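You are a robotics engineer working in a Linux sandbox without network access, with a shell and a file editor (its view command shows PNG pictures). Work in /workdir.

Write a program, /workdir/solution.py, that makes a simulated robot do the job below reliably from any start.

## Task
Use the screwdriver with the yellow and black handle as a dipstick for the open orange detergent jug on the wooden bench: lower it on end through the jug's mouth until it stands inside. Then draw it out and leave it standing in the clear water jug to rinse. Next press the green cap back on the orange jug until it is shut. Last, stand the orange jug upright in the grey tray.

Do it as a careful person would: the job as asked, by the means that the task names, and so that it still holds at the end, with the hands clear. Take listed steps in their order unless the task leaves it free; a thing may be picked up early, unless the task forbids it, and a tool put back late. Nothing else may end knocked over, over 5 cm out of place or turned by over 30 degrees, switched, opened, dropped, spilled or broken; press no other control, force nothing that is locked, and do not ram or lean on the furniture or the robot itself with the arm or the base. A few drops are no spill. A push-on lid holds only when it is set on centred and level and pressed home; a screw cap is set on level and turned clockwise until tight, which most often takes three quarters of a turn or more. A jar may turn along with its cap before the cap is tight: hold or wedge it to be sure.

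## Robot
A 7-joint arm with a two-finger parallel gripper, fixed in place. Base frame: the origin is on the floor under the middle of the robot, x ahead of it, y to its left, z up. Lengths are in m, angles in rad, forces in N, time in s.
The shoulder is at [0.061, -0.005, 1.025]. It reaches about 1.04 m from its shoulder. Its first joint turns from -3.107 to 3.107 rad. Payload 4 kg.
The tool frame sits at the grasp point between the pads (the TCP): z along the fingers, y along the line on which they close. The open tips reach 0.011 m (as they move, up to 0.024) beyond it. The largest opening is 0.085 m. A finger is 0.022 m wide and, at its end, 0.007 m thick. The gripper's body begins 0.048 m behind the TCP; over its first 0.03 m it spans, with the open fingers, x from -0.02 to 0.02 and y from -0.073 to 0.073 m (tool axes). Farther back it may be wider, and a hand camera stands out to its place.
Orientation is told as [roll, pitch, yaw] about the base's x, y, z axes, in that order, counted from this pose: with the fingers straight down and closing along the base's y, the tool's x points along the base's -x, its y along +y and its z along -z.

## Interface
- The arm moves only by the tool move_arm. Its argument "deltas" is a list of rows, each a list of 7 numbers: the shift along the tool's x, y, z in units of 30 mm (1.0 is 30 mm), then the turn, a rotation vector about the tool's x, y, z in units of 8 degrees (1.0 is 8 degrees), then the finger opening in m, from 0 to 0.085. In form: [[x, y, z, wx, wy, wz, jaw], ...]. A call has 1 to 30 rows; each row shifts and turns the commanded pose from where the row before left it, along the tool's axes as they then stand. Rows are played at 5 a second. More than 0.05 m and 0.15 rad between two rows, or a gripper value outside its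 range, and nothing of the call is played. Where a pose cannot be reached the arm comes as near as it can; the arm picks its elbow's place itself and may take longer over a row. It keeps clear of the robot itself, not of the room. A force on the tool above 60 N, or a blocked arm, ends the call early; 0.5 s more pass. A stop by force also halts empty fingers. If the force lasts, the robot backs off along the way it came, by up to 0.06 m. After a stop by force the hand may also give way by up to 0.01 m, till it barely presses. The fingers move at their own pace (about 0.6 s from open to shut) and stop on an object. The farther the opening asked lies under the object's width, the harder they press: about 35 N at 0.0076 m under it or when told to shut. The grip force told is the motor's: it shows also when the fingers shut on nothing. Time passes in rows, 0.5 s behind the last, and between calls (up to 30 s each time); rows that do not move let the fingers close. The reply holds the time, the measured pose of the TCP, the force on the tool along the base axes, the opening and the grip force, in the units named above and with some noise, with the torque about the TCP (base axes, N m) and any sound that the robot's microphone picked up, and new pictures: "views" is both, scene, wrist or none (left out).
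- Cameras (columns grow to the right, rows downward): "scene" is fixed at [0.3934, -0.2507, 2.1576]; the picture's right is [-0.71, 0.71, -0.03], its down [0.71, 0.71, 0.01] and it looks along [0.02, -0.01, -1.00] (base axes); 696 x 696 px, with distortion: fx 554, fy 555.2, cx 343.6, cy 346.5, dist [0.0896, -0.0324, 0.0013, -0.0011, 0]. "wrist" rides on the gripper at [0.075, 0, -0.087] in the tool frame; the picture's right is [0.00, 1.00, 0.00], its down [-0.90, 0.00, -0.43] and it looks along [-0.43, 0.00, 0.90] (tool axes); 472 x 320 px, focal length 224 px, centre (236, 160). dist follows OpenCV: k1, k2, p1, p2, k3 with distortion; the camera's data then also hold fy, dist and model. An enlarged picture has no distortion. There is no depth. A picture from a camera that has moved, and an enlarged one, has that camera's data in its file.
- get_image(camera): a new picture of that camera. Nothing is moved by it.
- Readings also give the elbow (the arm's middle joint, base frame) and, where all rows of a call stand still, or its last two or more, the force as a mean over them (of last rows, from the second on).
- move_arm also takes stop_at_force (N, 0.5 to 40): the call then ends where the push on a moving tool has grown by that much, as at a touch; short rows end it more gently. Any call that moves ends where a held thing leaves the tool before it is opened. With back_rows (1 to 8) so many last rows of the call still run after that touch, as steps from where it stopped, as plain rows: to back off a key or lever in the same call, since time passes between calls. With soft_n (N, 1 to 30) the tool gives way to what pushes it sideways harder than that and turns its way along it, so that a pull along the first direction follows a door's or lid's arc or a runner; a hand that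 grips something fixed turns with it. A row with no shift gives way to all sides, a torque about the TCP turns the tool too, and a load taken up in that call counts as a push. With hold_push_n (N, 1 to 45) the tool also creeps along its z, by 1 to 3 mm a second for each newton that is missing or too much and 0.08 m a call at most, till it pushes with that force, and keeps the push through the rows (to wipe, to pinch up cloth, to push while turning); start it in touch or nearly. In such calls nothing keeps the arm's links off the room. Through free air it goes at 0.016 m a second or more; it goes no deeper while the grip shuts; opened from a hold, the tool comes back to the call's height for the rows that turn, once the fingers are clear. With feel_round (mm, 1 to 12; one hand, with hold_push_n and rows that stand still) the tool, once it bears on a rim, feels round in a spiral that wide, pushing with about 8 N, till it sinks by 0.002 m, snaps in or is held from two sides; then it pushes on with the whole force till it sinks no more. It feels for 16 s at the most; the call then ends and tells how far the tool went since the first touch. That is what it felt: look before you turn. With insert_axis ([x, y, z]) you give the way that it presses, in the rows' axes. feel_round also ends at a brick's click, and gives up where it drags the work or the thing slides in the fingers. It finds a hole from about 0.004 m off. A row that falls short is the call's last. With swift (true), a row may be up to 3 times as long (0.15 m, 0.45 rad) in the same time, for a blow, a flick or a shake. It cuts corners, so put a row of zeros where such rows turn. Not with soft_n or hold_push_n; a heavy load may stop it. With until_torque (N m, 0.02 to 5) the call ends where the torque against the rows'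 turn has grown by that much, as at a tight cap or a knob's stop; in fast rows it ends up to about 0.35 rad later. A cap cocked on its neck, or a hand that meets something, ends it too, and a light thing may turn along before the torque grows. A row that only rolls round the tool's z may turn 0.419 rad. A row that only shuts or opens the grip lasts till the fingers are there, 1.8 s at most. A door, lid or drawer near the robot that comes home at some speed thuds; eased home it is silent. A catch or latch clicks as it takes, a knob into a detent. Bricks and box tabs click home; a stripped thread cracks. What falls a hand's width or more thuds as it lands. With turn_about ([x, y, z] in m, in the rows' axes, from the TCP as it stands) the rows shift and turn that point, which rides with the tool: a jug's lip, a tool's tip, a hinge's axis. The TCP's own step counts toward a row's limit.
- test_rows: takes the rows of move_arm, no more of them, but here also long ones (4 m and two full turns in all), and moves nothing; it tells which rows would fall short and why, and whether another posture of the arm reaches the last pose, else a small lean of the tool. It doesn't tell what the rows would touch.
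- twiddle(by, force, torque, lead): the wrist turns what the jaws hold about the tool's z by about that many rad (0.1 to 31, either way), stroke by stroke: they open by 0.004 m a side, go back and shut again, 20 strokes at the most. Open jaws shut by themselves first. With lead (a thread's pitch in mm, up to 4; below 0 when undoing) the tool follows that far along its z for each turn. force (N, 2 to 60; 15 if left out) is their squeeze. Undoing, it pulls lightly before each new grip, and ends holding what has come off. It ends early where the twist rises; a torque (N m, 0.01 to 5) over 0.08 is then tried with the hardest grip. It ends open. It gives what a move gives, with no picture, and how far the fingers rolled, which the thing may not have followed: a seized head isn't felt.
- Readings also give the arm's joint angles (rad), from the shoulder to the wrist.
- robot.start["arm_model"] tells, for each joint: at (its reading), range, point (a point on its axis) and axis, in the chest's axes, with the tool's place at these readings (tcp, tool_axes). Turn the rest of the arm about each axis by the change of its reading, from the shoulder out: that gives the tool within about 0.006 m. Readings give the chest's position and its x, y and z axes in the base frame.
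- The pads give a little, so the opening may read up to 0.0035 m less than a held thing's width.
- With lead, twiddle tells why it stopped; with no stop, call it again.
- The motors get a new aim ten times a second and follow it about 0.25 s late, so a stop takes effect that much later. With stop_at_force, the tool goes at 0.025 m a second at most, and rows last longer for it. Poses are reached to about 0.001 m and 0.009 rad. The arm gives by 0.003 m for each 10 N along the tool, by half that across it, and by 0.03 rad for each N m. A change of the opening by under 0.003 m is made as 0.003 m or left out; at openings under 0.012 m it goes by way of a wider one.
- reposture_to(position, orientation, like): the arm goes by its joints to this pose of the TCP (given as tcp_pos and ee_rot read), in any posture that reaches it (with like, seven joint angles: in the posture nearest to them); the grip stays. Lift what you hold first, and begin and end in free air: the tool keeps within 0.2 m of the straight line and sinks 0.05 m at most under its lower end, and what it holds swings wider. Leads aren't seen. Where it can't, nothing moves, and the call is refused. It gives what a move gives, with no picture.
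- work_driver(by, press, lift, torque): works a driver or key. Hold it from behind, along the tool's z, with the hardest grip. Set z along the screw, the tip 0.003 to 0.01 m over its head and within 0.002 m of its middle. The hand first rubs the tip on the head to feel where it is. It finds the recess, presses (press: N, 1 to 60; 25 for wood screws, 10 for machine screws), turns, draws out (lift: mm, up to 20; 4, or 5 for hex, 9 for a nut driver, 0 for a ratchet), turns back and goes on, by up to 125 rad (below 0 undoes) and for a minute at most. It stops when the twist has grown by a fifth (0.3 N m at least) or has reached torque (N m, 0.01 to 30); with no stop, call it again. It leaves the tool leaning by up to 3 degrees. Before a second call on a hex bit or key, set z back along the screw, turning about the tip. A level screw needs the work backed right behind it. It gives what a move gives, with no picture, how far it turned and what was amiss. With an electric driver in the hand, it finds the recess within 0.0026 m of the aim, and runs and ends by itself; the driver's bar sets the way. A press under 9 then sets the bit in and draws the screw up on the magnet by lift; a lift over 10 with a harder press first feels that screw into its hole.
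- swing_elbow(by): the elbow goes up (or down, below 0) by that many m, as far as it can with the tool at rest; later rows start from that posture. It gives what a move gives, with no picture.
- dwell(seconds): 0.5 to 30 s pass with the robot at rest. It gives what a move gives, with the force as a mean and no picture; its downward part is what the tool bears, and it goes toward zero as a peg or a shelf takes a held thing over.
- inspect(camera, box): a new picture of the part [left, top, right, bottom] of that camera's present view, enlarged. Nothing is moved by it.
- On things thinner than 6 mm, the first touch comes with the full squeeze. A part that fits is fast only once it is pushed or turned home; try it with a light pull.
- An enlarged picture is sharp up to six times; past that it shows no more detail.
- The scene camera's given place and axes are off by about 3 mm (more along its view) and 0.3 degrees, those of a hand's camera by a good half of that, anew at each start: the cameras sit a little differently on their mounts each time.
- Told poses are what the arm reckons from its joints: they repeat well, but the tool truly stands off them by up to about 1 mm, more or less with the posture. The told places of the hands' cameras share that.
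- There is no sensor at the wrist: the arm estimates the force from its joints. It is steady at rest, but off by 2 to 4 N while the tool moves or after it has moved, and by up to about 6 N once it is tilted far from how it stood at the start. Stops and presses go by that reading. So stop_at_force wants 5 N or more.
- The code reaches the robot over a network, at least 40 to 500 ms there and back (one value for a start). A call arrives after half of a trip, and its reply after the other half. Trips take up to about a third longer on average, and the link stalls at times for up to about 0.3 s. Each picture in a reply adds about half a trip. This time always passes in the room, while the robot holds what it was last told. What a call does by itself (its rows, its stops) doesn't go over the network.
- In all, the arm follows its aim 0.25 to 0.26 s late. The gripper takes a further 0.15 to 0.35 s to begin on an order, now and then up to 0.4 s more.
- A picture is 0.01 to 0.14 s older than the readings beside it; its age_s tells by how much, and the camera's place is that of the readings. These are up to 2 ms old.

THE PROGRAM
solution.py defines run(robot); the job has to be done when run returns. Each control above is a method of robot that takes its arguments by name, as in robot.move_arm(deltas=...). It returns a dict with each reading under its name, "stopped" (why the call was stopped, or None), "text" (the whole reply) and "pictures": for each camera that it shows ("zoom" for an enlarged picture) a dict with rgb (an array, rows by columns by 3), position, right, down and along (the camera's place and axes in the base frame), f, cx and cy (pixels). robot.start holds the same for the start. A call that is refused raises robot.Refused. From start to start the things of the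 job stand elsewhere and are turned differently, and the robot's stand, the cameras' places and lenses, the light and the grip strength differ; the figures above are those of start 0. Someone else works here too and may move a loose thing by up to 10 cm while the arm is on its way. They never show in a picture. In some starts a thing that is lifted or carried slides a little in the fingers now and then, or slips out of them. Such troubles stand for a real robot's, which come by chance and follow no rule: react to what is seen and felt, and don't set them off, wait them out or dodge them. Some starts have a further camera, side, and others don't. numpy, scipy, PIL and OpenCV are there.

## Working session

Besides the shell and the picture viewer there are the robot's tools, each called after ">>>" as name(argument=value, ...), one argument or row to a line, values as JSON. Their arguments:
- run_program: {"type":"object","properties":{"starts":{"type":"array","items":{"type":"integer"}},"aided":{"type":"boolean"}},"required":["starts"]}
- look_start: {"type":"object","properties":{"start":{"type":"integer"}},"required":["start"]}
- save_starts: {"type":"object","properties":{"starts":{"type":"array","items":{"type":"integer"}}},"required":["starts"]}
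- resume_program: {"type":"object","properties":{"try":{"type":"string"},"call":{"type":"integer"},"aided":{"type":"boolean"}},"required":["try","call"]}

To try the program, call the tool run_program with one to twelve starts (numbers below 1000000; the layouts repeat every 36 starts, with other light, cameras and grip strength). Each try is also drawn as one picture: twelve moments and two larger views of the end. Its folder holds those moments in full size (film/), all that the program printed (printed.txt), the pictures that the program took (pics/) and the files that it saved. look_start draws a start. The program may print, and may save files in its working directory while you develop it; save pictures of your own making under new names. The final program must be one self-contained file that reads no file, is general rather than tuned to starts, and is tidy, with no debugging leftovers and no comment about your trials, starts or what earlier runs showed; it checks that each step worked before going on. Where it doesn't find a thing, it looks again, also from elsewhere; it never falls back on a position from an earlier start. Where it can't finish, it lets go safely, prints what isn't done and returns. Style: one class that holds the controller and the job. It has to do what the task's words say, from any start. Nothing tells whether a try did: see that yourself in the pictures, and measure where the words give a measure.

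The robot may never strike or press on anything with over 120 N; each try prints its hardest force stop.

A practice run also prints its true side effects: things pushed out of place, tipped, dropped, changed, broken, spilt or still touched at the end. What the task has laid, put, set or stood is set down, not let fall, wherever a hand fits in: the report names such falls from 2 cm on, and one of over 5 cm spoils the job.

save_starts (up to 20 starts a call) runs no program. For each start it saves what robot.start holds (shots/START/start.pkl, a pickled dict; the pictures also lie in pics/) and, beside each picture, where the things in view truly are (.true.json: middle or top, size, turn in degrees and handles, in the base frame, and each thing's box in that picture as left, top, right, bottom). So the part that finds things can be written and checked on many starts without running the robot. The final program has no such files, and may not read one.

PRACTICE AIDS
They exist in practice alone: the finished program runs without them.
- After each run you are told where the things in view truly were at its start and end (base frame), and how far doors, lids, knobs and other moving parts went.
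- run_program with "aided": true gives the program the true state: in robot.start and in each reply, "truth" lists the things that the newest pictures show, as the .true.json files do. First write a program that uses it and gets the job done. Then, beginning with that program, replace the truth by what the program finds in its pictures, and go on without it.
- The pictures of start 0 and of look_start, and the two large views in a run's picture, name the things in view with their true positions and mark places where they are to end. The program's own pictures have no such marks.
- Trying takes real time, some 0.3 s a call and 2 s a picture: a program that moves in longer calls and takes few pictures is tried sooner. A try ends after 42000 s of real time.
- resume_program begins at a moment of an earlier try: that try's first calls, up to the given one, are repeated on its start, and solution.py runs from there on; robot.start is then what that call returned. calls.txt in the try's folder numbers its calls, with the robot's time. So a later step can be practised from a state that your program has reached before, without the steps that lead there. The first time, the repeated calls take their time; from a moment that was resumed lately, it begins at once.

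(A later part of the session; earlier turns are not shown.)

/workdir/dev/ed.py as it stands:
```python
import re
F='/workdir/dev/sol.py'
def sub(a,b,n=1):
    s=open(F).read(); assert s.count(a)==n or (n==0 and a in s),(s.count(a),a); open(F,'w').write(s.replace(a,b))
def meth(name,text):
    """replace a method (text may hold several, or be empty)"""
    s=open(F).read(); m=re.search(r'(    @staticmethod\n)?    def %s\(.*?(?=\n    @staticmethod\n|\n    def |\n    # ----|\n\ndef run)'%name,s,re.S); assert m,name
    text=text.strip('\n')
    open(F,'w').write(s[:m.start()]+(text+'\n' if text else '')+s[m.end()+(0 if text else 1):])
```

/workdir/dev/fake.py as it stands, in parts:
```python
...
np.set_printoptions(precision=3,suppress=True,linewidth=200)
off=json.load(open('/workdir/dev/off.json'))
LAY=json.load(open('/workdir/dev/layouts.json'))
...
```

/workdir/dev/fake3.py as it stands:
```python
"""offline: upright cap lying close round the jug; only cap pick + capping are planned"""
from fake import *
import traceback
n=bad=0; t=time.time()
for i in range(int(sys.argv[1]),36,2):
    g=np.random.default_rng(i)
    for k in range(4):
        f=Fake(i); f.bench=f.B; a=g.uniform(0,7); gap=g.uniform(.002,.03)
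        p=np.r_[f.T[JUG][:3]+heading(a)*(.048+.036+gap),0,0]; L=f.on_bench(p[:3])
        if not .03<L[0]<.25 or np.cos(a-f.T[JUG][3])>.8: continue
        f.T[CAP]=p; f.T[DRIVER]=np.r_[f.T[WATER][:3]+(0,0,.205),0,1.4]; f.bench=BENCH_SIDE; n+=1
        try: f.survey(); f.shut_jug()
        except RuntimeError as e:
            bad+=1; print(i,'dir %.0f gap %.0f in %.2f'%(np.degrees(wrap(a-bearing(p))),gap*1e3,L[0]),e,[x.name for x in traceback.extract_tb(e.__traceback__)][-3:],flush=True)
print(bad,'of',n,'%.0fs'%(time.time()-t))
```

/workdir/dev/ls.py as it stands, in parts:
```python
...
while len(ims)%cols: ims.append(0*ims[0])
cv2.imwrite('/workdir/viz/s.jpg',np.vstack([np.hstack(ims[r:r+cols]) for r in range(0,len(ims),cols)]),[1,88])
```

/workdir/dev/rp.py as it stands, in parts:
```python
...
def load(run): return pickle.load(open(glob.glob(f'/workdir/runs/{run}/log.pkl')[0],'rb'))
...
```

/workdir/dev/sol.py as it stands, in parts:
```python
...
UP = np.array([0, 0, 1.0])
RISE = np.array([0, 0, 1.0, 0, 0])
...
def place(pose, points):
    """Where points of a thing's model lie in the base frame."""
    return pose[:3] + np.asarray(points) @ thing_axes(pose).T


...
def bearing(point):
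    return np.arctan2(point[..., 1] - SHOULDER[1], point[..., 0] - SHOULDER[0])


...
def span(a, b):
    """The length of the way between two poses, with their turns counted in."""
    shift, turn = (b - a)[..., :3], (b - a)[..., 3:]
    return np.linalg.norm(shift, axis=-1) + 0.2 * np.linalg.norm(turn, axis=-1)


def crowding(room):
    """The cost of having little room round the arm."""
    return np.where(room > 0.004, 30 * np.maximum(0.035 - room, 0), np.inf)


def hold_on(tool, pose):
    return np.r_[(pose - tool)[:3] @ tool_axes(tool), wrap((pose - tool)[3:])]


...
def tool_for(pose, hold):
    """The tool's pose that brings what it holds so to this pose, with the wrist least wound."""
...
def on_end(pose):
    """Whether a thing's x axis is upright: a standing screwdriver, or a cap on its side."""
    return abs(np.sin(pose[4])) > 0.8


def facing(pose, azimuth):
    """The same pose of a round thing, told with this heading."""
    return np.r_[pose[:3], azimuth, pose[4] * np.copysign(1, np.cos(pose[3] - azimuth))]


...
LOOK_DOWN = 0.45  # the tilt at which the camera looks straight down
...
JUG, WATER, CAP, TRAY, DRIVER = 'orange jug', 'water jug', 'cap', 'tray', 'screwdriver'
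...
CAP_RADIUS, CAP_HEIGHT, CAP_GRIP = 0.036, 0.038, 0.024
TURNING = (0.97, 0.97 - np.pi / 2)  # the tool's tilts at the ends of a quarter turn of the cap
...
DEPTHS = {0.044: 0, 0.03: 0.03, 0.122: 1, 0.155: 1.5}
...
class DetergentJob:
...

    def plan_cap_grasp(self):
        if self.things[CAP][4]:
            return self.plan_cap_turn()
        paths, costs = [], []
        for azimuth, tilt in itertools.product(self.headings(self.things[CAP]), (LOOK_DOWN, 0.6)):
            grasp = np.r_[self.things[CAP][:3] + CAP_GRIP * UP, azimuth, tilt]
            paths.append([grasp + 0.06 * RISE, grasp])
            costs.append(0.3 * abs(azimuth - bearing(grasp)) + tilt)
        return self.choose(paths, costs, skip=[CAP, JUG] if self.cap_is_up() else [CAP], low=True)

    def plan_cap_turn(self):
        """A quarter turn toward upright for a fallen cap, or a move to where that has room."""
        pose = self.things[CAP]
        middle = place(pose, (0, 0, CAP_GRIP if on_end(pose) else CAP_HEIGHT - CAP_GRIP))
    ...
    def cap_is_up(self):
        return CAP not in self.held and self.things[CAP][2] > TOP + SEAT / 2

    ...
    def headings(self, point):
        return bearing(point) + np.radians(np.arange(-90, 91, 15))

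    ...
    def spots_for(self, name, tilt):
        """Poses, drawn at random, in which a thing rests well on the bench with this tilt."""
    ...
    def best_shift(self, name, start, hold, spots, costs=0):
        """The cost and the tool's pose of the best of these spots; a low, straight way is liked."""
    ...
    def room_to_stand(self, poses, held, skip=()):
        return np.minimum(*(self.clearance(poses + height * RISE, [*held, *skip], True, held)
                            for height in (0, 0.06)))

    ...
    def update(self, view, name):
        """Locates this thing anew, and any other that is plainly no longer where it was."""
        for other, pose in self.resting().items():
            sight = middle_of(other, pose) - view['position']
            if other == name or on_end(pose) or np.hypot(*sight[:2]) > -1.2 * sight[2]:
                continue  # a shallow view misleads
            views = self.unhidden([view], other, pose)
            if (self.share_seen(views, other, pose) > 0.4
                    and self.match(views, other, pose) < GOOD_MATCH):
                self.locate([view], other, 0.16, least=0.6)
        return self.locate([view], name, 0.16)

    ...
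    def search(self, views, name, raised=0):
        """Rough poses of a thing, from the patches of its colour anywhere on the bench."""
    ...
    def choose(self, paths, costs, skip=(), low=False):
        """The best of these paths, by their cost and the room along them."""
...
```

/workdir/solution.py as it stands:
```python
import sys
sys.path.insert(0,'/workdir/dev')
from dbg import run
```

```bash
cd /workdir/dev; cp sol.py sol_v5.py; cat > /tmp/e5.py <<'EOF'
import sys; sys.path.insert(0,'/workdir/dev')
from ed import *
meth('plan_cap_grasp','''
    def plan_cap_grasp(self):
        pose = self.things[CAP]
        paths, costs = [], []
        for azimuth, tilt in itertools.product(self.headings(pose), (LOOK_DOWN, 0.6)):
            grasp = np.r_[pose[:3] + CAP_GRIP * UP, azimuth, tilt]
            paths.append([grasp + 0.06 * RISE, grasp])
            costs.append(0.3 * abs(azimuth - bearing(grasp)) + tilt)
        if not pose[4]:
            with contextlib.suppress(RuntimeError):
                return self.choose(paths, costs, [CAP, JUG] if self.cap_is_up() else [CAP], True)
        return self.plan_cap_move()
''')
meth('plan_cap_turn','''
    def plan_cap_move(self):
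        """A move of the cap to where there is room; a fallen one is turned toward upright on it."""
        pose = self.things[CAP]
        middle = place(pose, (0, 0, CAP_GRIP if np.cos(pose[4]) > -0.5 else CAP_HEIGHT - CAP_GRIP))

        def turn_by(grasp):
            turn = sum(TURNING) - 2 * grasp[4]
            gain = np.cos(facing(pose, grasp[3])[4] + turn) - np.cos(pose[4])
            return turn * (abs(turn) > 1.5 and gain > 0.5)

        azimuths = pose[3] + np.arange(0, 6.2, np.pi if on_end(pose) else np.pi / 12)
        grasps = [tool_for(np.r_[middle, azimuth, tilt], np.zeros(5))
                  for azimuth, tilt in itertools.product(azimuths, (*TURNING, -0.3, 0, 0.3, 0.6))]
        paths = [[grasp + 0.06 * RISE, grasp] for grasp in grasps]
        costs = [span(self.pose, grasp) - 2 * abs(turn_by(grasp)) for grasp in grasps]
        above, grasp = self.choose(paths, costs, skip=[CAP], low=True)
        pose = facing(pose, grasp[3])
        hold, tilt = hold_on(grasp, pose), pose[4] + turn_by(grasp)
        spots = self.spots_for(CAP, tilt)
        level = tool_for(spots, hold) * (1, 1, 1, 1, 0)
        if np.cos(tilt) < 0.5:  # another quarter turn will follow
            tilts = TURNING[::1 if np.sin(tilt) > 0 else -1]
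            regrasps = [tool_for(level + (0, 0, 0, back, each), np.zeros(5))
                        for back, each in zip((0, np.pi), tilts)]
        else:
            regrasps = [np.c_[level[:, :3], bearing(level), np.full(len(level), LOOK_DOWN)]]
        later = np.max([self.room_to_stand(each, {}, [CAP]) for each in regrasps], 0)
        cost, goal = self.best_shift(CAP, grasp, hold, spots, crowding(later))
        if np.isinf(cost):
            raise RuntimeError('no room to move the cap')
        return [above, grasp, goal]
''')
sub('"""A move of the cap to where there is room; a fallen one is turned toward upright on it."""','"""A move of the cap to where there is room, with a quarter turn up if it has fallen."""')
EOF
python /tmp/e5.py; awk 'length>100' sol.py
(timeout 500 python fake3.py 0 > /tmp/f1.txt 2>&1 ) & timeout 500 python fake3.py 1 > /tmp/f2.txt 2>&1; wait; cat /tmp/f1.txt /tmp/f2.txt | cut -c1-130
(CAPT=3.1416 timeout 400 python fake.py - $(seq 0 3 35) > /tmp/f1.txt 2>&1 ) & CAPT=1.5708 timeout 400 python fake.py - $(seq 1 3 35) > /tmp/f2.txt 2>&1; wait; cat /tmp/f1.txt /tmp/f2.txt | cut -c1-150
```

```text
2 dir 2 gap 5 in 0.24 no pose of the arm has room ['plan_cap_move', 'choose', 'choose']
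1 of 40 36s
0 of 39 24s
drv len 0.63 risk all 0.12 early 0.02 h early 0.058 off 0.022
drv2 len 0.52 risk all 0.18 early 0.13 h early 0.204 off 0.000
cap len 0.68 risk all 0.07 early 0.05 h early 0.065 off 0.000
drv len 0.57 risk all 0.12 early 0.03 h early 0.063 off 0.019
drv2 len 0.51 risk all 0.18 early 0.12 h early 0.204 off 0.000
cap len 0.58 risk all 0.09 early 0.07 h early 0.069 off 0.000
```

```bash
cd /workdir
cat > dev/x6.py <<'EOF'
"""practice: force the far shaft grasp and the upright cap shift"""
import dbg,sol
class X(dbg.Dbg):
    n=0
    def plan_cap_grasp(s):
        if not hasattr(s,'c0'): s.c0=s.things[sol.CAP].copy()
        if s.n==0: return s.plan_cap_move()
        return super().plan_cap_grasp()
    def release(s,o):
        if sol.CAP in s.held: s.n+=1
        super().release(o)
def run(robot):
    sol.DEPTHS.clear(); sol.DEPTHS.update({0.155:0})
    dbg.run(robot,X)
EOF
printf "import sys\nsys.path.insert(0,'/workdir/dev')\nfrom x6 import run\n" > solution.py; grep -n "plan_cap_turn" dev/sol.py
```

```text
(no output)
```

>>> run_program(
  starts=[82,86],
  aided=true,
)

```text
start 82: the program ran to its end; ended at 312 s after 144 calls; force stops 0; side effects: none; picture: runs/028_start82/film.png
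truly, at the start (base frame, m): flat screwdriver middle [0.185, -0.578, 0.895], turned -135.0 degrees; detergent jug middle [0.375, -0.466, 0.962], turned -29.0 degrees; water jug middle [0.064, -0.74, 0.955], turned 135.0 degrees; odds and ends tray middle [0.712, -0.292, 0.895], turned 76.0 degrees; detergent jug cap middle [0.44, -0.338, 0.899], turned 135.0 degrees
truly, at the end (base frame, m): flat screwdriver middle [0.076, -0.78, 0.989], turned 105.0 degrees; detergent jug middle [0.724, -0.292, 0.966], turned 43.0 degrees; water jug middle [0.064, -0.741, 0.955], turned 135.0 degrees; odds and ends tray middle [0.712, -0.292, 0.895], turned 76.0 degrees
truly, parts that move: machine bolts drawer slides from 0 (shut) to 105 (open) mm: 0 at the start, 0 to 0 on the way, 0 at the end; wall plugs drawer slides from 0 (shut) to 105 (open) mm: -0 at the start, -0 to -0 on the way, -0 at the end; hose washers drawer slides from 0 (shut) to 105 (open) mm: 0 at the start, 0 to 0 on the way, 0 at the end; sandpaper drawer slides from 0 (shut) to 320 (open) mm: 0 at the start, 0 to 0 on the way, 0 at the end; end caps drawer slides from 0 (shut) to 105 (open) mm: 0 at the start, 0 to 0 on the way, 0 at the end; brass screws drawer slides from 0 (shut) to 105 (open) mm: 0 at the start, 0 to 0 on the way, 0 at the end; eye screws drawer slides from 0 (shut) to 105 (open) mm: 0 at the start, 0 to 0 on the way, 0 at the end; driver drawer slides from 0 (shut) to 320 (open) mm: 0 at the start, 0 to 0 on the way, 0 at the end

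start 86: the program ran to its end; ended at 379 s after 145 calls; force stops 0; side effects: none; picture: runs/028_start86/film.png
truly, at the start (base frame, m): flat screwdriver middle [0.272, -0.37, 0.895], turned 53.0 degrees; detergent jug middle [0.454, -0.264, 0.962], turned 133.0 degrees; water jug middle [0.291, -0.576, 0.955], turned -58.0 degrees; odds and ends tray middle [0.628, -0.078, 0.895], turned -46.0 degrees; tea lights box middle [0.651, 0.266, 1.36], turned -46.0 degrees; detergent jug cap middle [0.537, -0.17, 0.899], turned 135.0 degrees
truly, at the end (base frame, m): flat screwdriver middle [0.275, -0.581, 0.989], turned 84.0 degrees; detergent jug middle [0.62, -0.069, 0.966], turned 136.0 degrees; water jug middle [0.291, -0.578, 0.955], turned -58.0 degrees; odds and ends tray middle [0.628, -0.078, 0.895], turned -46.0 degrees
truly, parts that move: machine bolts drawer slides from 0 (shut) to 105 (open) mm: 0 at the start, 0 to 0 on the way, 0 at the end; wire nuts drawer slides from 0 (shut) to 105 (open) mm: 0 at the start, 0 to 0 on the way, 0 at the end; wall plugs drawer slides from 0 (shut) to 105 (open) mm: -0 at the start, -0 to -0 on the way, -0 at the end; hose washers drawer slides from 0 (shut) to 105 (open) mm: 0 at the start, 0 to 0 on the way, 0 at the end; brass screws drawer slides from 0 (shut) to 105 (open) mm: 0 at the start, 0 to 0 on the way, 0 at the end; flat washers drawer slides from 0 (shut) to 105 (open) mm: 0 at the start, 0 to 0 on the way, 0 at the end; shelf pins drawer slides from 0 (shut) to 105 (open) mm: 0 at the start, 0 to 0 on the way, 0 at the end; sandpaper drawer slides from 0 (shut) to 320 (open) mm: 0 at the start, 0 to 0 on the way, 0 at the end
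```

```bash
cd /workdir; python dev/sum.py 028; for k in 82 86; do grep "grip 0 \|pick_up/set_down\|loc cap\|loc screwdriver" runs/028_start$k/log.txt | cut -c1-150 | sed 's/dip.stand_driver_in.take_driver.//' | awk 'NR>=3 && NR<=20' | grep -v "1\.09\|1\.08" | head -13; echo; done
cp dev/sol.py solution.py; python - <<'EOF'
import ast,re
s=open('/workdir/solution.py').read(); t=ast.parse(s)
names=[n.name for n in ast.walk(t) if isinstance(n,ast.FunctionDef)]
top=[x.id for n in t.body if isinstance(n,ast.Assign) for g in n.targets for x in ast.walk(g) if isinstance(x,ast.Name)]
print('unused:',[n for n in names+top if len(re.findall(r'\b%s\b'%n,s))<2])
print('classes',[n.name for n in t.body if isinstance(n,ast.ClassDef)],'lines',s.count('\n'),'long',sum(len(l)>100 for l in s.splitlines()))
print([l.strip() for l in s.splitlines() if re.search(r'truth|open\(|pickle|sys\.|print\(',l)])
EOF
```

```text
028_start82 grip 23.2 | reloc | below 0.96 | 138 P13 err water jug [-11 -11   0] | below 0.99 | reloc | capz 13 | 253 snap@press_cap F23.2
028_start86 18 sag 0.00 q3 1.9 > 0.0 | grip 23.8 | reloc | below 0.94 | below 0.90 | reloc | capz 12 | 314 snap@press_cap F26.4 | 377 sag 0.01 q3 1.3 > 1.1
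27   loc screwdriver True [ 0.258 -0.504  0.895  0.785  0.   ] moved [ 1 -1  0] err [-1  2  0] 1
36   loc screwdriver True [ 0.257 -0.504  0.895  0.785  0.   ] moved [-1 -1  0] err [-2  1  0] 1
42  grip 0 0.0059 23.2
54  mv pick_up/set_down [ 0.248 -0.676  0.89  -1.018  0.45 ] 1 err [ 0  1 17] [0.4, -2.5, 1.5] 0.0059 TOUCH
60   loc screwdriver True [ 0.171 -0.544  0.895 -4.18   0.   ] moved [ 2  3 -2] err [1 2 0] -2
68   loc screwdriver True [ 0.17  -0.546  0.895 -4.177  0.   ] moved [-1 -2  0] err [-1  0  0] -1
74  grip 0 0.0337 23.4
120  grip 0 0.0329 23.5
173   loc cap True [ 0.44  -0.338  0.88   0.     0.   ] moved [-1 -1  0] err [0 0 0] -135
179   loc cap True [ 0.439 -0.339  0.88   0.     0.   ] moved [ 0 -1  0] err [-1 -1  0] -135
185  grip 0 0.0729 23.7
193  mv shut_jug/take_cap/pick_up/set_down [ 0.435 -0.322  0.889 -1.076  0.3  ] 1 err [ 0  0 15] [0.2, -2.0, 1.0] 0.0729 TOUCH
198   loc cap True [ 0.435 -0.322  0.88   0.     0.   ] moved [-1  0 -1] err [0 0 0] -133

40   loc screwdriver True [ 0.209 -0.451  0.895  4.054  0.   ] moved [ 0 -1  0] err [0 2 0] -1
48   loc screwdriver True [ 0.212 -0.454  0.895  4.062  0.   ] moved [ 2 -3  0] err [2 0 0] 0
54  grip 0 0.006 23.8
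64  mv pick_up/set_down [ 0.243 -0.403  0.891 -2.385  0.   ] 1 err [ 0  0 15] [-0.7, 0.5, -0.5] 0.006 TOUCH
72   loc screwdriver True [ 0.129 -0.507  0.895 -2.399  0.   ] moved [-1  1  0] err [0 1 0] 0
81   loc screwdriver True [ 0.131 -0.51   0.895 -2.391  0.   ] moved [ 2 -2  0] err [ 2 -1  0] 0
88  grip 0 0.0325 24.7
144  grip 0 0.0328 25.1
209   loc cap True [ 0.536 -0.168  0.88   0.     0.   ] moved [-3 -1  0] err [-1  2  0] -135
219   loc cap True [ 0.535 -0.171  0.88   0.     0.   ] moved [-1 -2  0] err [-2 -1  0] -135
225  grip 0 0.0723 25.1
239  mv shut_jug/take_cap/pick_up/set_down [ 0.353 -0.422  0.889  0.262  0.   ] 1 err [ 0 -1 15] [-0.6, 0.0, 0.5] 0.0723 TOUCH
247   loc cap True [ 0.355 -0.421  0.88   0.     0.   ] moved [3 2 0] err [1 1 0] -135

unused: ['__init__']
classes ['DetergentJob'] lines 1286 long 0
["print(f'Trouble: {trouble}')", "print(f'Trouble: {trouble}')", "print(f'Not done: {text}')"]
```

>>> run_program(
  starts=[87,88,89,90,91,92,93,94,95,96,97,98],
  aided=false,
)

```text
start 87: the program ran to its end; ended at 238 s after 115 calls; force stops 0; side effects: none; picture: runs/029_start87/film.png
truly, at the start (base frame, m): flat screwdriver middle [0.353, -0.521, 0.895], turned -32.0 degrees; detergent jug middle [0.53, -0.378, 0.962], turned -39.0 degrees; water jug middle [0.211, -0.641, 0.955], turned 143.0 degrees; odds and ends tray middle [0.762, -0.126, 0.895], turned 103.0 degrees; detergent jug cap middle [0.547, -0.231, 0.899], turned 135.0 degrees
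truly, at the end (base frame, m): flat screwdriver middle [0.222, -0.675, 0.988], turned 75.0 degrees; detergent jug middle [0.775, -0.125, 0.966], turned -39.0 degrees; water jug middle [0.211, -0.641, 0.955], turned 143.0 degrees; odds and ends tray middle [0.762, -0.126, 0.895], turned 103.0 degrees
truly, parts that move: wall plugs drawer slides from 0 (shut) to 105 (open) mm: -0 at the start, -0 to -0 on the way, -0 at the end; hose washers drawer slides from 0 (shut) to 105 (open) mm: 0 at the start, 0 to 0 on the way, 0 at the end; brass screws drawer slides from 0 (shut) to 105 (open) mm: 0 at the start, 0 to 0 on the way, 0 at the end; end caps drawer slides from 0 (shut) to 105 (open) mm: 0 at the start, 0 to 0 on the way, 0 at the end; sandpaper drawer slides from 0 (shut) to 320 (open) mm: 0 at the start, 0 to 0 on the way, 0 at the end; driver drawer slides from 0 (shut) to 320 (open) mm: 0 at the start, 0 to 0 on the way, 0 at the end; flat washers drawer slides from 0 (shut) to 105 (open) mm: 0 at the start, 0 to 0 on the way, 0 at the end; shelf pins drawer slides from 0 (shut) to 105 (open) mm: 0 at the start, 0 to 0 on the way, 0 at the end

start 88: the program ran to its end; ended at 308 s after 125 calls; force stops 0; side effects: none; picture: runs/029_start88/film.png
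truly, at the start (base frame, m): flat screwdriver middle [0.255, -0.491, 0.895], turned -58.0 degrees; detergent jug middle [0.344, -0.39, 0.962], turned 52.0 degrees; water jug middle [0.08, -0.729, 0.955], turned -29.0 degrees; odds and ends tray middle [0.714, -0.069, 0.895], turned -48.0 degrees
truly, at the end (base frame, m): flat screwdriver middle [0.062, -0.744, 0.988], turned 124.0 degrees; detergent jug middle [0.72, -0.056, 0.966], turned 99.0 degrees; water jug middle [0.08, -0.731, 0.955], turned -30.0 degrees; odds and ends tray middle [0.714, -0.069, 0.895], turned -48.0 degrees
truly, parts that move: machine bolts drawer slides from 0 (shut) to 105 (open) mm: 0 at the start, 0 to 0 on the way, 0 at the end; wire nuts drawer slides from 0 (shut) to 105 (open) mm: 0 at the start, 0 to 0 on the way, 0 at the end; hex nuts drawer slides from 0 (shut) to 105 (open) mm: 0 at the start, 0 to 0 on the way, 0 at the end; tap seals drawer slides from 0 (shut) to 105 (open) mm: 0 at the start, 0 to 0 on the way, 0 at the end; long screws drawer slides from 0 (shut) to 105 (open) mm: 0 at the start, 0 to 0 on the way, 0 at the end; felt pads drawer slides from 0 (shut) to 105 (open) mm: -0 at the start, -0 to -0 on the way, -0 at the end; cable clips drawer slides from 0 (shut) to 105 (open) mm: -0 at the start, -0 to -0 on the way, -0 at the end; wall plugs drawer slides from 0 (shut) to 105 (open) mm: -0 at the start, -0 to -0 on the way, -0 at the end

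start 89: the program ran to its end; ended at 236 s after 111 calls; force stops 0; side effects: none; picture: runs/029_start89/film.png
truly, at the start (base frame, m): flat screwdriver middle [0.32, -0.42, 0.895], turned -104.0 degrees; detergent jug middle [0.546, -0.334, 0.962], turned 128.0 degrees; water jug middle [0.141, -0.594, 0.955], turned 135.0 degrees; odds and ends tray middle [0.769, -0.117, 0.895], turned -110.0 degrees; detergent jug cap middle [0.575, -0.203, 0.899], turned 135.0 degrees
truly, at the end (base frame, m): flat screwdriver middle [0.149, -0.629, 0.988], turned 73.0 degrees; detergent jug middle [0.757, -0.104, 0.966], turned 108.0 degrees; water jug middle [0.141, -0.594, 0.955], turned 136.0 degrees; odds and ends tray middle [0.769, -0.117, 0.895], turned -110.0 degrees
truly, parts that move: hex nuts drawer slides from 0 (shut) to 105 (open) mm: 0 at the start, 0 to 0 on the way, 0 at the end; tap seals drawer slides from 0 (shut) to 105 (open) mm: 0 at the start, 0 to 0 on the way, 0 at the end; machine bolts drawer slides from 0 (shut) to 105 (open) mm: 0 at the start, 0 to 0 on the way, 0 at the end; wire nuts drawer slides from 0 (shut) to 105 (open) mm: 0 at the start, 0 to 0 on the way, 0 at the end; flat washers drawer slides from 0 (shut) to 105 (open) mm: 0 at the start, 0 to 0 on the way, 0 at the end; shelf pins drawer slides from 0 (shut) to 105 (open) mm: 0 at the start, 0 to 0 on the way, 0 at the end; wall plugs drawer slides from 0 (shut) to 105 (open) mm: -0 at the start, -0 to -0 on the way, -0 at the end; hose washers drawer slides from 0 (shut) to 105 (open) mm: 0 at the start, 0 to 0 on the way, 0 at the end

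start 90: the program ran to its end; ended at 264 s after 117 calls; force stops 0; side effects: none; picture: runs/029_start90/film.png
truly, at the start (base frame, m): flat screwdriver middle [0.265, -0.368, 0.895], turned 41.0 degrees; detergent jug middle [0.382, -0.494, 0.962], turned 128.0 degrees; water jug middle [0.043, -0.616, 0.955], turned 133.0 degrees; odds and ends tray middle [0.637, -0.043, 0.895], turned -137.0 degrees; detergent jug cap middle [0.439, -0.268, 0.899], turned 135.0 degrees
truly, at the end (base frame, m): flat screwdriver middle [0.044, -0.65, 0.989], turned 61.0 degrees; detergent jug middle [0.625, -0.035, 0.966], turned -172.0 degrees; water jug middle [0.043, -0.616, 0.955], turned 133.0 degrees; odds and ends tray middle [0.637, -0.043, 0.895], turned -137.0 degrees
truly, parts that move: cable clips drawer slides from 0 (shut) to 105 (open) mm: -0 at the start, -0 to -0 on the way, -0 at the end; bumpers drawer slides from 0 (shut) to 105 (open) mm: -0 at the start, -0 to -0 on the way, -0 at the end; dowels drawer slides from 0 (shut) to 105 (open) mm: 0 at the start, 0 to 0 on the way, 0 at the end; eye screws drawer slides from 0 (shut) to 105 (open) mm: 0 at the start, 0 to 0 on the way, 0 at the end; fender washers drawer slides from 0 (shut) to 105 (open) mm: 0 at the start, 0 to 0 on the way, 0 at the end; large plugs drawer slides from 0 (shut) to 105 (open) mm: 0 at the start, 0 to 0 on the way, 0 at the end; lock nuts drawer slides from 0 (shut) to 105 (open) mm: 0 at the start, 0 to 0 on the way, 0 at the end; wing nuts drawer slides from 0 (shut) to 105 (open) mm: 0 at the start, 0 to 0 on the way, 0 at the end

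start 91: the program ran to its end; ended at 310 s after 132 calls; force stops 0; side effects: none; picture: runs/029_start91/film.png
truly, at the start (base frame, m): flat screwdriver middle [0.315, -0.46, 0.895], turned 38.0 degrees; detergent jug middle [0.366, -0.594, 0.962], turned 75.0 degrees; water jug middle [0.149, -0.713, 0.955], turned -75.0 degrees; odds and ends tray middle [0.792, -0.242, 0.895], turned -66.0 degrees
truly, at the end (base frame, m): flat screwdriver middle [0.133, -0.713, 0.989], turned 69.0 degrees; detergent jug middle [0.789, -0.232, 0.966], turned 117.0 degrees; water jug middle [0.149, -0.713, 0.955], turned -75.0 degrees; odds and ends tray middle [0.792, -0.242, 0.895], turned -66.0 degrees
truly, parts that move: sandpaper drawer slides from 0 (shut) to 320 (open) mm: 0 at the start, 0 to 0 on the way, 0 at the end; end caps drawer slides from 0 (shut) to 105 (open) mm: 0 at the start, 0 to 0 on the way, 0 at the end; brass screws drawer slides from 0 (shut) to 105 (open) mm: 0 at the start, 0 to 0 on the way, 0 at the end; driver drawer slides from 0 (shut) to 320 (open) mm: 0 at the start, 0 to 0 on the way, 0 at the end; spacers drawer slides from 0 (shut) to 105 (open) mm: -0 at the start, -0 to -0 on the way, -0 at the end; hose washers drawer slides from 0 (shut) to 105 (open) mm: 0 at the start, 0 to 0 on the way, 0 at the end; wall plugs drawer slides from 0 (shut) to 105 (open) mm: -0 at the start, -0 to -0 on the way, -0 at the end; large plugs drawer slides from 0 (shut) to 105 (open) mm: 0 at the start, 0 to 0 on the way, 0 at the end

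start 92: the program ran to its end; ended at 256 s after 119 calls; force stops 0; side effects: none; picture: runs/029_start92/film.png
truly, at the start (base frame, m): flat screwdriver middle [0.228, -0.412, 0.895], turned -135.0 degrees; detergent jug middle [0.325, -0.478, 0.962], turned -47.0 degrees; water jug middle [0.062, -0.597, 0.955], turned 51.0 degrees; odds and ends tray middle [0.665, -0.035, 0.895], turned -57.0 degrees; detergent jug cap middle [0.483, -0.172, 0.899], turned 135.0 degrees
truly, at the end (base frame, m): flat screwdriver middle [0.032, -0.634, 0.989], turned 62.0 degrees; detergent jug middle [0.67, -0.038, 0.966], turned -48.0 degrees; water jug middle [0.061, -0.598, 0.955], turned 51.0 degrees; odds and ends tray middle [0.665, -0.035, 0.895], turned -57.0 degrees
truly, parts that move: hex nuts drawer slides from 0 (shut) to 105 (open) mm: -0 at the start, -0 to -0 on the way, -0 at the end; tap seals drawer slides from 0 (shut) to 105 (open) mm: 0 at the start, 0 to 0 on the way, 0 at the end; machine bolts drawer slides from 0 (shut) to 105 (open) mm: 0 at the start, 0 to 0 on the way, 0 at the end; wall plugs drawer slides from 0 (shut) to 105 (open) mm: -0 at the start, -0 to -0 on the way, -0 at the end; hose washers drawer slides from 0 (shut) to 105 (open) mm: 0 at the start, 0 to 0 on the way, 0 at the end; brass screws drawer slides from 0 (shut) to 105 (open) mm: 0 at the start, 0 to 0 on the way, 0 at the end; flat washers drawer slides from 0 (shut) to 105 (open) mm: 0 at the start, 0 to 0 on the way, 0 at the end; shelf pins drawer slides from 0 (shut) to 105 (open) mm: 0 at the start, 0 to 0 on the way, 0 at the end

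start 93: the program ran to its end; ended at 254 s after 128 calls; force stops 0; side effects: none; picture: runs/029_start93/film.png
truly, at the start (base frame, m): flat screwdriver middle [0.405, -0.568, 0.895], turned -65.0 degrees; detergent jug middle [0.526, -0.465, 0.962], turned 127.0 degrees; water jug middle [0.162, -0.711, 0.955], turned -166.0 degrees; odds and ends tray middle [0.748, -0.252, 0.895], turned -64.0 degrees; detergent jug cap middle [0.569, -0.279, 0.899], turned 135.0 degrees
truly, at the end (base frame, m): flat screwdriver middle [0.178, -0.729, 0.988], turned 64.0 degrees; detergent jug middle [0.742, -0.245, 0.966], turned 116.0 degrees; water jug middle [0.162, -0.711, 0.955], turned -166.0 degrees; odds and ends tray middle [0.748, -0.252, 0.895], turned -64.0 degrees
truly, parts that move: end caps drawer slides from 0 (shut) to 105 (open) mm: 0 at the start, 0 to 0 on the way, 0 at the end; brass screws drawer slides from 0 (shut) to 105 (open) mm: 0 at the start, 0 to 0 on the way, 0 at the end; sandpaper drawer slides from 0 (shut) to 320 (open) mm: 0 at the start, 0 to 0 on the way, 0 at the end; hose washers drawer slides from 0 (shut) to 105 (open) mm: 0 at the start, 0 to 0 on the way, 0 at the end; spacers drawer slides from 0 (shut) to 105 (open) mm: -0 at the start, -0 to -0 on the way, -0 at the end; eye screws drawer slides from 0 (shut) to 105 (open) mm: 0 at the start, 0 to 0 on the way, 0 at the end; large plugs drawer slides from 0 (shut) to 105 (open) mm: 0 at the start, 0 to 0 on the way, 0 at the end; bumpers drawer slides from 0 (shut) to 105 (open) mm: -0 at the start, -0 to -0 on the way, -0 at the end

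start 94: the program ran to its end; ended at 323 s after 144 calls; force stops 0; side effects: none; picture: runs/029_start94/film.png
truly, at the start (base frame, m): flat screwdriver middle [0.342, -0.534, 0.895], turned -81.0 degrees; detergent jug middle [0.589, -0.391, 0.962], turned -132.0 degrees; water jug middle [0.161, -0.666, 0.955], turned 162.0 degrees; odds and ends tray middle [0.769, -0.179, 0.895], turned -76.0 degrees; detergent jug cap middle [0.523, -0.282, 0.899], turned 135.0 degrees
truly, at the end (base frame, m): flat screwdriver middle [0.175, -0.693, 0.988], turned 69.0 degrees; detergent jug middle [0.754, -0.185, 0.966], turned -112.0 degrees; water jug middle [0.161, -0.666, 0.955], turned 162.0 degrees; odds and ends tray middle [0.769, -0.179, 0.895], turned -76.0 degrees
truly, parts that move: sandpaper drawer slides from 0 (shut) to 320 (open) mm: 0 at the start, 0 to 0 on the way, 0 at the end; driver drawer slides from 0 (shut) to 320 (open) mm: 0 at the start, 0 to 0 on the way, 0 at the end; end caps drawer slides from 0 (shut) to 105 (open) mm: 0 at the start, 0 to 0 on the way, 0 at the end; spacers drawer slides from 0 (shut) to 105 (open) mm: -0 at the start, -0 to -0 on the way, -0 at the end; flat washers drawer slides from 0 (shut) to 105 (open) mm: 0 at the start, 0 to 0 on the way, 0 at the end; shelf pins drawer slides from 0 (shut) to 105 (open) mm: 0 at the start, 0 to 0 on the way, 0 at the end; hex nuts drawer slides from 0 (shut) to 105 (open) mm: 0 at the start, 0 to 0 on the way, 0 at the end; tap seals drawer slides from 0 (shut) to 105 (open) mm: 0 at the start, 0 to 0 on the way, 0 at the end
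Trouble: the screwdriver slipped from the fingers

start 95: the program ran to its end; ended at 269 s after 128 calls; force stops 0; side effects: none; picture: runs/029_start95/film.png
truly, at the start (base frame, m): flat screwdriver middle [0.312, -0.477, 0.895], turned -172.0 degrees; detergent jug middle [0.555, -0.419, 0.962], turned 44.0 degrees; water jug middle [0.127, -0.616, 0.955], turned 57.0 degrees; odds and ends tray middle [0.689, -0.105, 0.895], turned 75.0 degrees; detergent jug cap middle [0.544, -0.234, 0.899], turned 135.0 degrees
truly, at the end (base frame, m): flat screwdriver middle [0.106, -0.654, 0.988], turned 65.0 degrees; detergent jug middle [0.688, -0.098, 0.966], turned 78.0 degrees; water jug middle [0.127, -0.616, 0.955], turned 57.0 degrees; odds and ends tray middle [0.689, -0.105, 0.895], turned 74.0 degrees
truly, parts that move: machine bolts drawer slides from 0 (shut) to 105 (open) mm: 0 at the start, 0 to 0 on the way, 0 at the end; wire nuts drawer slides from 0 (shut) to 105 (open) mm: 0 at the start, 0 to 0 on the way, 0 at the end; hex nuts drawer slides from 0 (shut) to 105 (open) mm: 0 at the start, 0 to 0 on the way, 0 at the end; tap seals drawer slides from 0 (shut) to 105 (open) mm: 0 at the start, 0 to 0 on the way, 0 at the end; long screws drawer slides from 0 (shut) to 105 (open) mm: 0 at the start, 0 to 0 on the way, 0 at the end; felt pads drawer slides from 0 (shut) to 105 (open) mm: -0 at the start, -0 to -0 on the way, -0 at the end; cable clips drawer slides from 0 (shut) to 105 (open) mm: -0 at the start, -0 to -0 on the way, -0 at the end; wall plugs drawer slides from 0 (shut) to 105 (open) mm: -0 at the start, -0 to -0 on the way, -0 at the end

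start 96: the program ran to its end; ended at 280 s after 128 calls; force stops 0; side effects: none; picture: runs/029_start96/film.png
truly, at the start (base frame, m): flat screwdriver middle [0.313, -0.529, 0.895], turned -180.0 degrees; detergent jug middle [0.512, -0.489, 0.962], turned -41.0 degrees; water jug middle [0.098, -0.728, 0.955], turned 128.0 degrees; odds and ends tray middle [0.712, -0.264, 0.895], turned -155.0 degrees; detergent jug cap middle [0.514, -0.334, 0.899], turned 135.0 degrees
truly, at the end (base frame, m): flat screwdriver middle [0.1, -0.764, 0.988], turned 64.0 degrees; detergent jug middle [0.72, -0.275, 0.966], turned -20.0 degrees; water jug middle [0.097, -0.729, 0.955], turned 128.0 degrees; odds and ends tray middle [0.712, -0.264, 0.895], turned -155.0 degrees
truly, parts that move: sandpaper drawer slides from 0 (shut) to 320 (open) mm: 0 at the start, 0 to 0 on the way, 0 at the end; end caps drawer slides from 0 (shut) to 105 (open) mm: 0 at the start, 0 to 0 on the way, 0 at the end; brass screws drawer slides from 0 (shut) to 105 (open) mm: 0 at the start, 0 to 0 on the way, 0 at the end; driver drawer slides from 0 (shut) to 320 (open) mm: 0 at the start, 0 to 0 on the way, 0 at the end; hose washers drawer slides from 0 (shut) to 105 (open) mm: 0 at the start, 0 to 0 on the way, 0 at the end; eye screws drawer slides from 0 (shut) to 105 (open) mm: 0 at the start, 0 to 0 on the way, 0 at the end; wall plugs drawer slides from 0 (shut) to 105 (open) mm: -0 at the start, -0 to -0 on the way, -0 at the end; flat washers drawer slides from 0 (shut) to 105 (open) mm: 0 at the start, 0 to 0 on the way, 0 at the end

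start 97: the program ran to its end; ended at 293 s after 142 calls; force stops 0; side effects: none; picture: runs/029_start97/film.png
truly, at the start (base frame, m): flat screwdriver middle [0.489, -0.484, 0.895], turned -144.0 degrees; detergent jug middle [0.446, -0.374, 0.962], turned 35.0 degrees; water jug middle [0.152, -0.663, 0.955], turned -56.0 degrees; odds and ends tray middle [0.708, -0.139, 0.895], turned -80.0 degrees
truly, at the end (base frame, m): flat screwdriver middle [0.128, -0.665, 0.988], turned 65.0 degrees; detergent jug middle [0.717, -0.135, 0.966], turned 69.0 degrees; water jug middle [0.152, -0.664, 0.955], turned -56.0 degrees; odds and ends tray middle [0.708, -0.139, 0.895], turned -80.0 degrees
truly, parts that move: end caps drawer slides from 0 (shut) to 105 (open) mm: 0 at the start, 0 to 0 on the way, 0 at the end; brass screws drawer slides from 0 (shut) to 105 (open) mm: 0 at the start, 0 to 0 on the way, 0 at the end; spacers drawer slides from 0 (shut) to 105 (open) mm: -0 at the start, -0 to -0 on the way, -0 at the end; eye screws drawer slides from 0 (shut) to 105 (open) mm: 0 at the start, 0 to 0 on the way, 0 at the end; driver drawer slides from 0 (shut) to 320 (open) mm: 0 at the start, 0 to 0 on the way, 0 at the end; large plugs drawer slides from 0 (shut) to 105 (open) mm: 0 at the start, 0 to 0 on the way, 0 at the end; machine bolts drawer slides from 0 (shut) to 105 (open) mm: 0 at the start, 0 to 0 on the way, 0 at the end; wire nuts drawer slides from 0 (shut) to 105 (open) mm: 0 at the start, 0 to 0 on the way, 0 at the end
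Trouble: the screwdriver slipped from the fingers

start 98: the program ran to its end; ended at 273 s after 127 calls; force stops 0; side effects: none; picture: runs/029_start98/film.png
truly, at the start (base frame, m): flat screwdriver middle [0.322, -0.516, 0.895], turned -77.0 degrees; detergent jug middle [0.364, -0.303, 0.962], turned 175.0 degrees; water jug middle [0.11, -0.582, 0.955], turned 93.0 degrees; odds and ends tray middle [0.618, -0.27, 0.895], turned 46.0 degrees; hose washer middle [0.598, -0.513, 1.211], turned -139.0 degrees; hose washers drawer middle [0.616, -0.533, 1.224], slid to 0.0 (shut 0.0, open 0.105); wall plugs drawer middle [0.616, -0.533, 1.294], slid to -0.0 (shut 0.0, open 0.105); brass screws drawer middle [0.616, -0.533, 1.154], slid to 0.0 (shut 0.0, open 0.105); shelf pins drawer middle [0.672, -0.478, 1.224], slid to 0.0 (shut 0.0, open 0.105); detergent jug cap middle [0.499, -0.209, 0.899], turned 135.0 degrees; flat washers drawer middle [0.672, -0.478, 1.294], slid to 0.0 (shut 0.0, open 0.105); eye screws drawer middle [0.672, -0.478, 1.154], slid to 0.0 (shut 0.0, open 0.105); spacer middle [0.653, -0.459, 1.075], turned -127.0 degrees; end caps drawer middle [0.616, -0.533, 1.084], slid to 0.0 (shut 0.0, open 0.105); tap seals drawer middle [0.727, -0.423, 1.224], slid to 0.0 (shut 0.0, open 0.105); hex nuts drawer middle [0.727, -0.423, 1.294], slid to 0.0 (shut 0.0, open 0.105)
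truly, at the end (base frame, m): flat screwdriver middle [0.102, -0.621, 0.987], turned 65.0 degrees; detergent jug middle [0.607, -0.268, 0.966], turned -154.0 degrees; water jug middle [0.11, -0.582, 0.955], turned 93.0 degrees; odds and ends tray middle [0.618, -0.27, 0.895], turned 46.0 degrees
truly, parts that move: hose washers drawer slides from 0 (shut) to 105 (open) mm: 0 at the start, 0 to 0 on the way, 0 at the end; wall plugs drawer slides from 0 (shut) to 105 (open) mm: -0 at the start, -0 to -0 on the way, -0 at the end; brass screws drawer slides from 0 (shut) to 105 (open) mm: 0 at the start, 0 to 0 on the way, 0 at the end; shelf pins drawer slides from 0 (shut) to 105 (open) mm: 0 at the start, 0 to 0 on the way, 0 at the end; flat washers drawer slides from 0 (shut) to 105 (open) mm: 0 at the start, 0 to 0 on the way, 0 at the end; eye screws drawer slides from 0 (shut) to 105 (open) mm: 0 at the start, 0 to 0 on the way, 0 at the end; end caps drawer slides from 0 (shut) to 105 (open) mm: 0 at the start, 0 to 0 on the way, 0 at the end; tap seals drawer slides from 0 (shut) to 105 (open) mm: 0 at the start, 0 to 0 on the way, 0 at the end
```

```bash
cd /workdir; cat > dev/chk.py <<'EOF'
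"""chk.py RUN : per start, the picture after the dip and the last looks at tray and water jug"""
import sys,glob,json,cv2,numpy as np
rows=[]
for d in sorted(glob.glob(f'/workdir/runs/{sys.argv[1]}_start*'),key=lambda d:int(d.split('start')[1])):
    fs=sorted(glob.glob(d+'/pics/*_wrist.json')); cams=[json.load(open(f)) for f in fs]
    def im(i): return cv2.imread(fs[i][:-4]+'png')
    dip=next(i for i,c in enumerate(cams) if 1.19<c['position'][2]<1.27 and -.93<c['along'][2]<-.72)
    def crop(a,test):
        h=cv2.cvtColor(a,cv2.COLOR_BGR2HSV).astype(int); m=cv2.GaussianBlur(test(h).astype(np.float32)[:215],(0,0),7); m[:,:70]=0; m[:,420:]=0
        y,x=np.unravel_index(m.argmax(),m.shape); x=np.clip(x,85,387); y=np.clip(y+15,85,235); return a[y-85:y+85,x-85:x+85]
    t=np.hstack([im(dip)[95:265,151:321],crop(im(-3),lambda h:(h[...,0]>60)&(h[...,0]<98)&(h[...,1]>50)),im(-1)[40:210,220:390]]).copy()
    cv2.putText(t,d.split('start')[1],(4,16),0,.6,(0,0,0),4); cv2.putText(t,d.split('start')[1],(4,16),0,.6,(255,255,255),1); rows.append(np.pad(t,((2,2),(4,4),(0,0))))
cv2.imwrite('/workdir/viz/s.jpg',np.vstack([np.hstack(rows[i:i+3]) for i in range(0,len(rows),3)]))
EOF
timeout 100 python dev/chk.py 029; cmp solution.py runs/029_start98/solution.py && echo same
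```

```text
same
```

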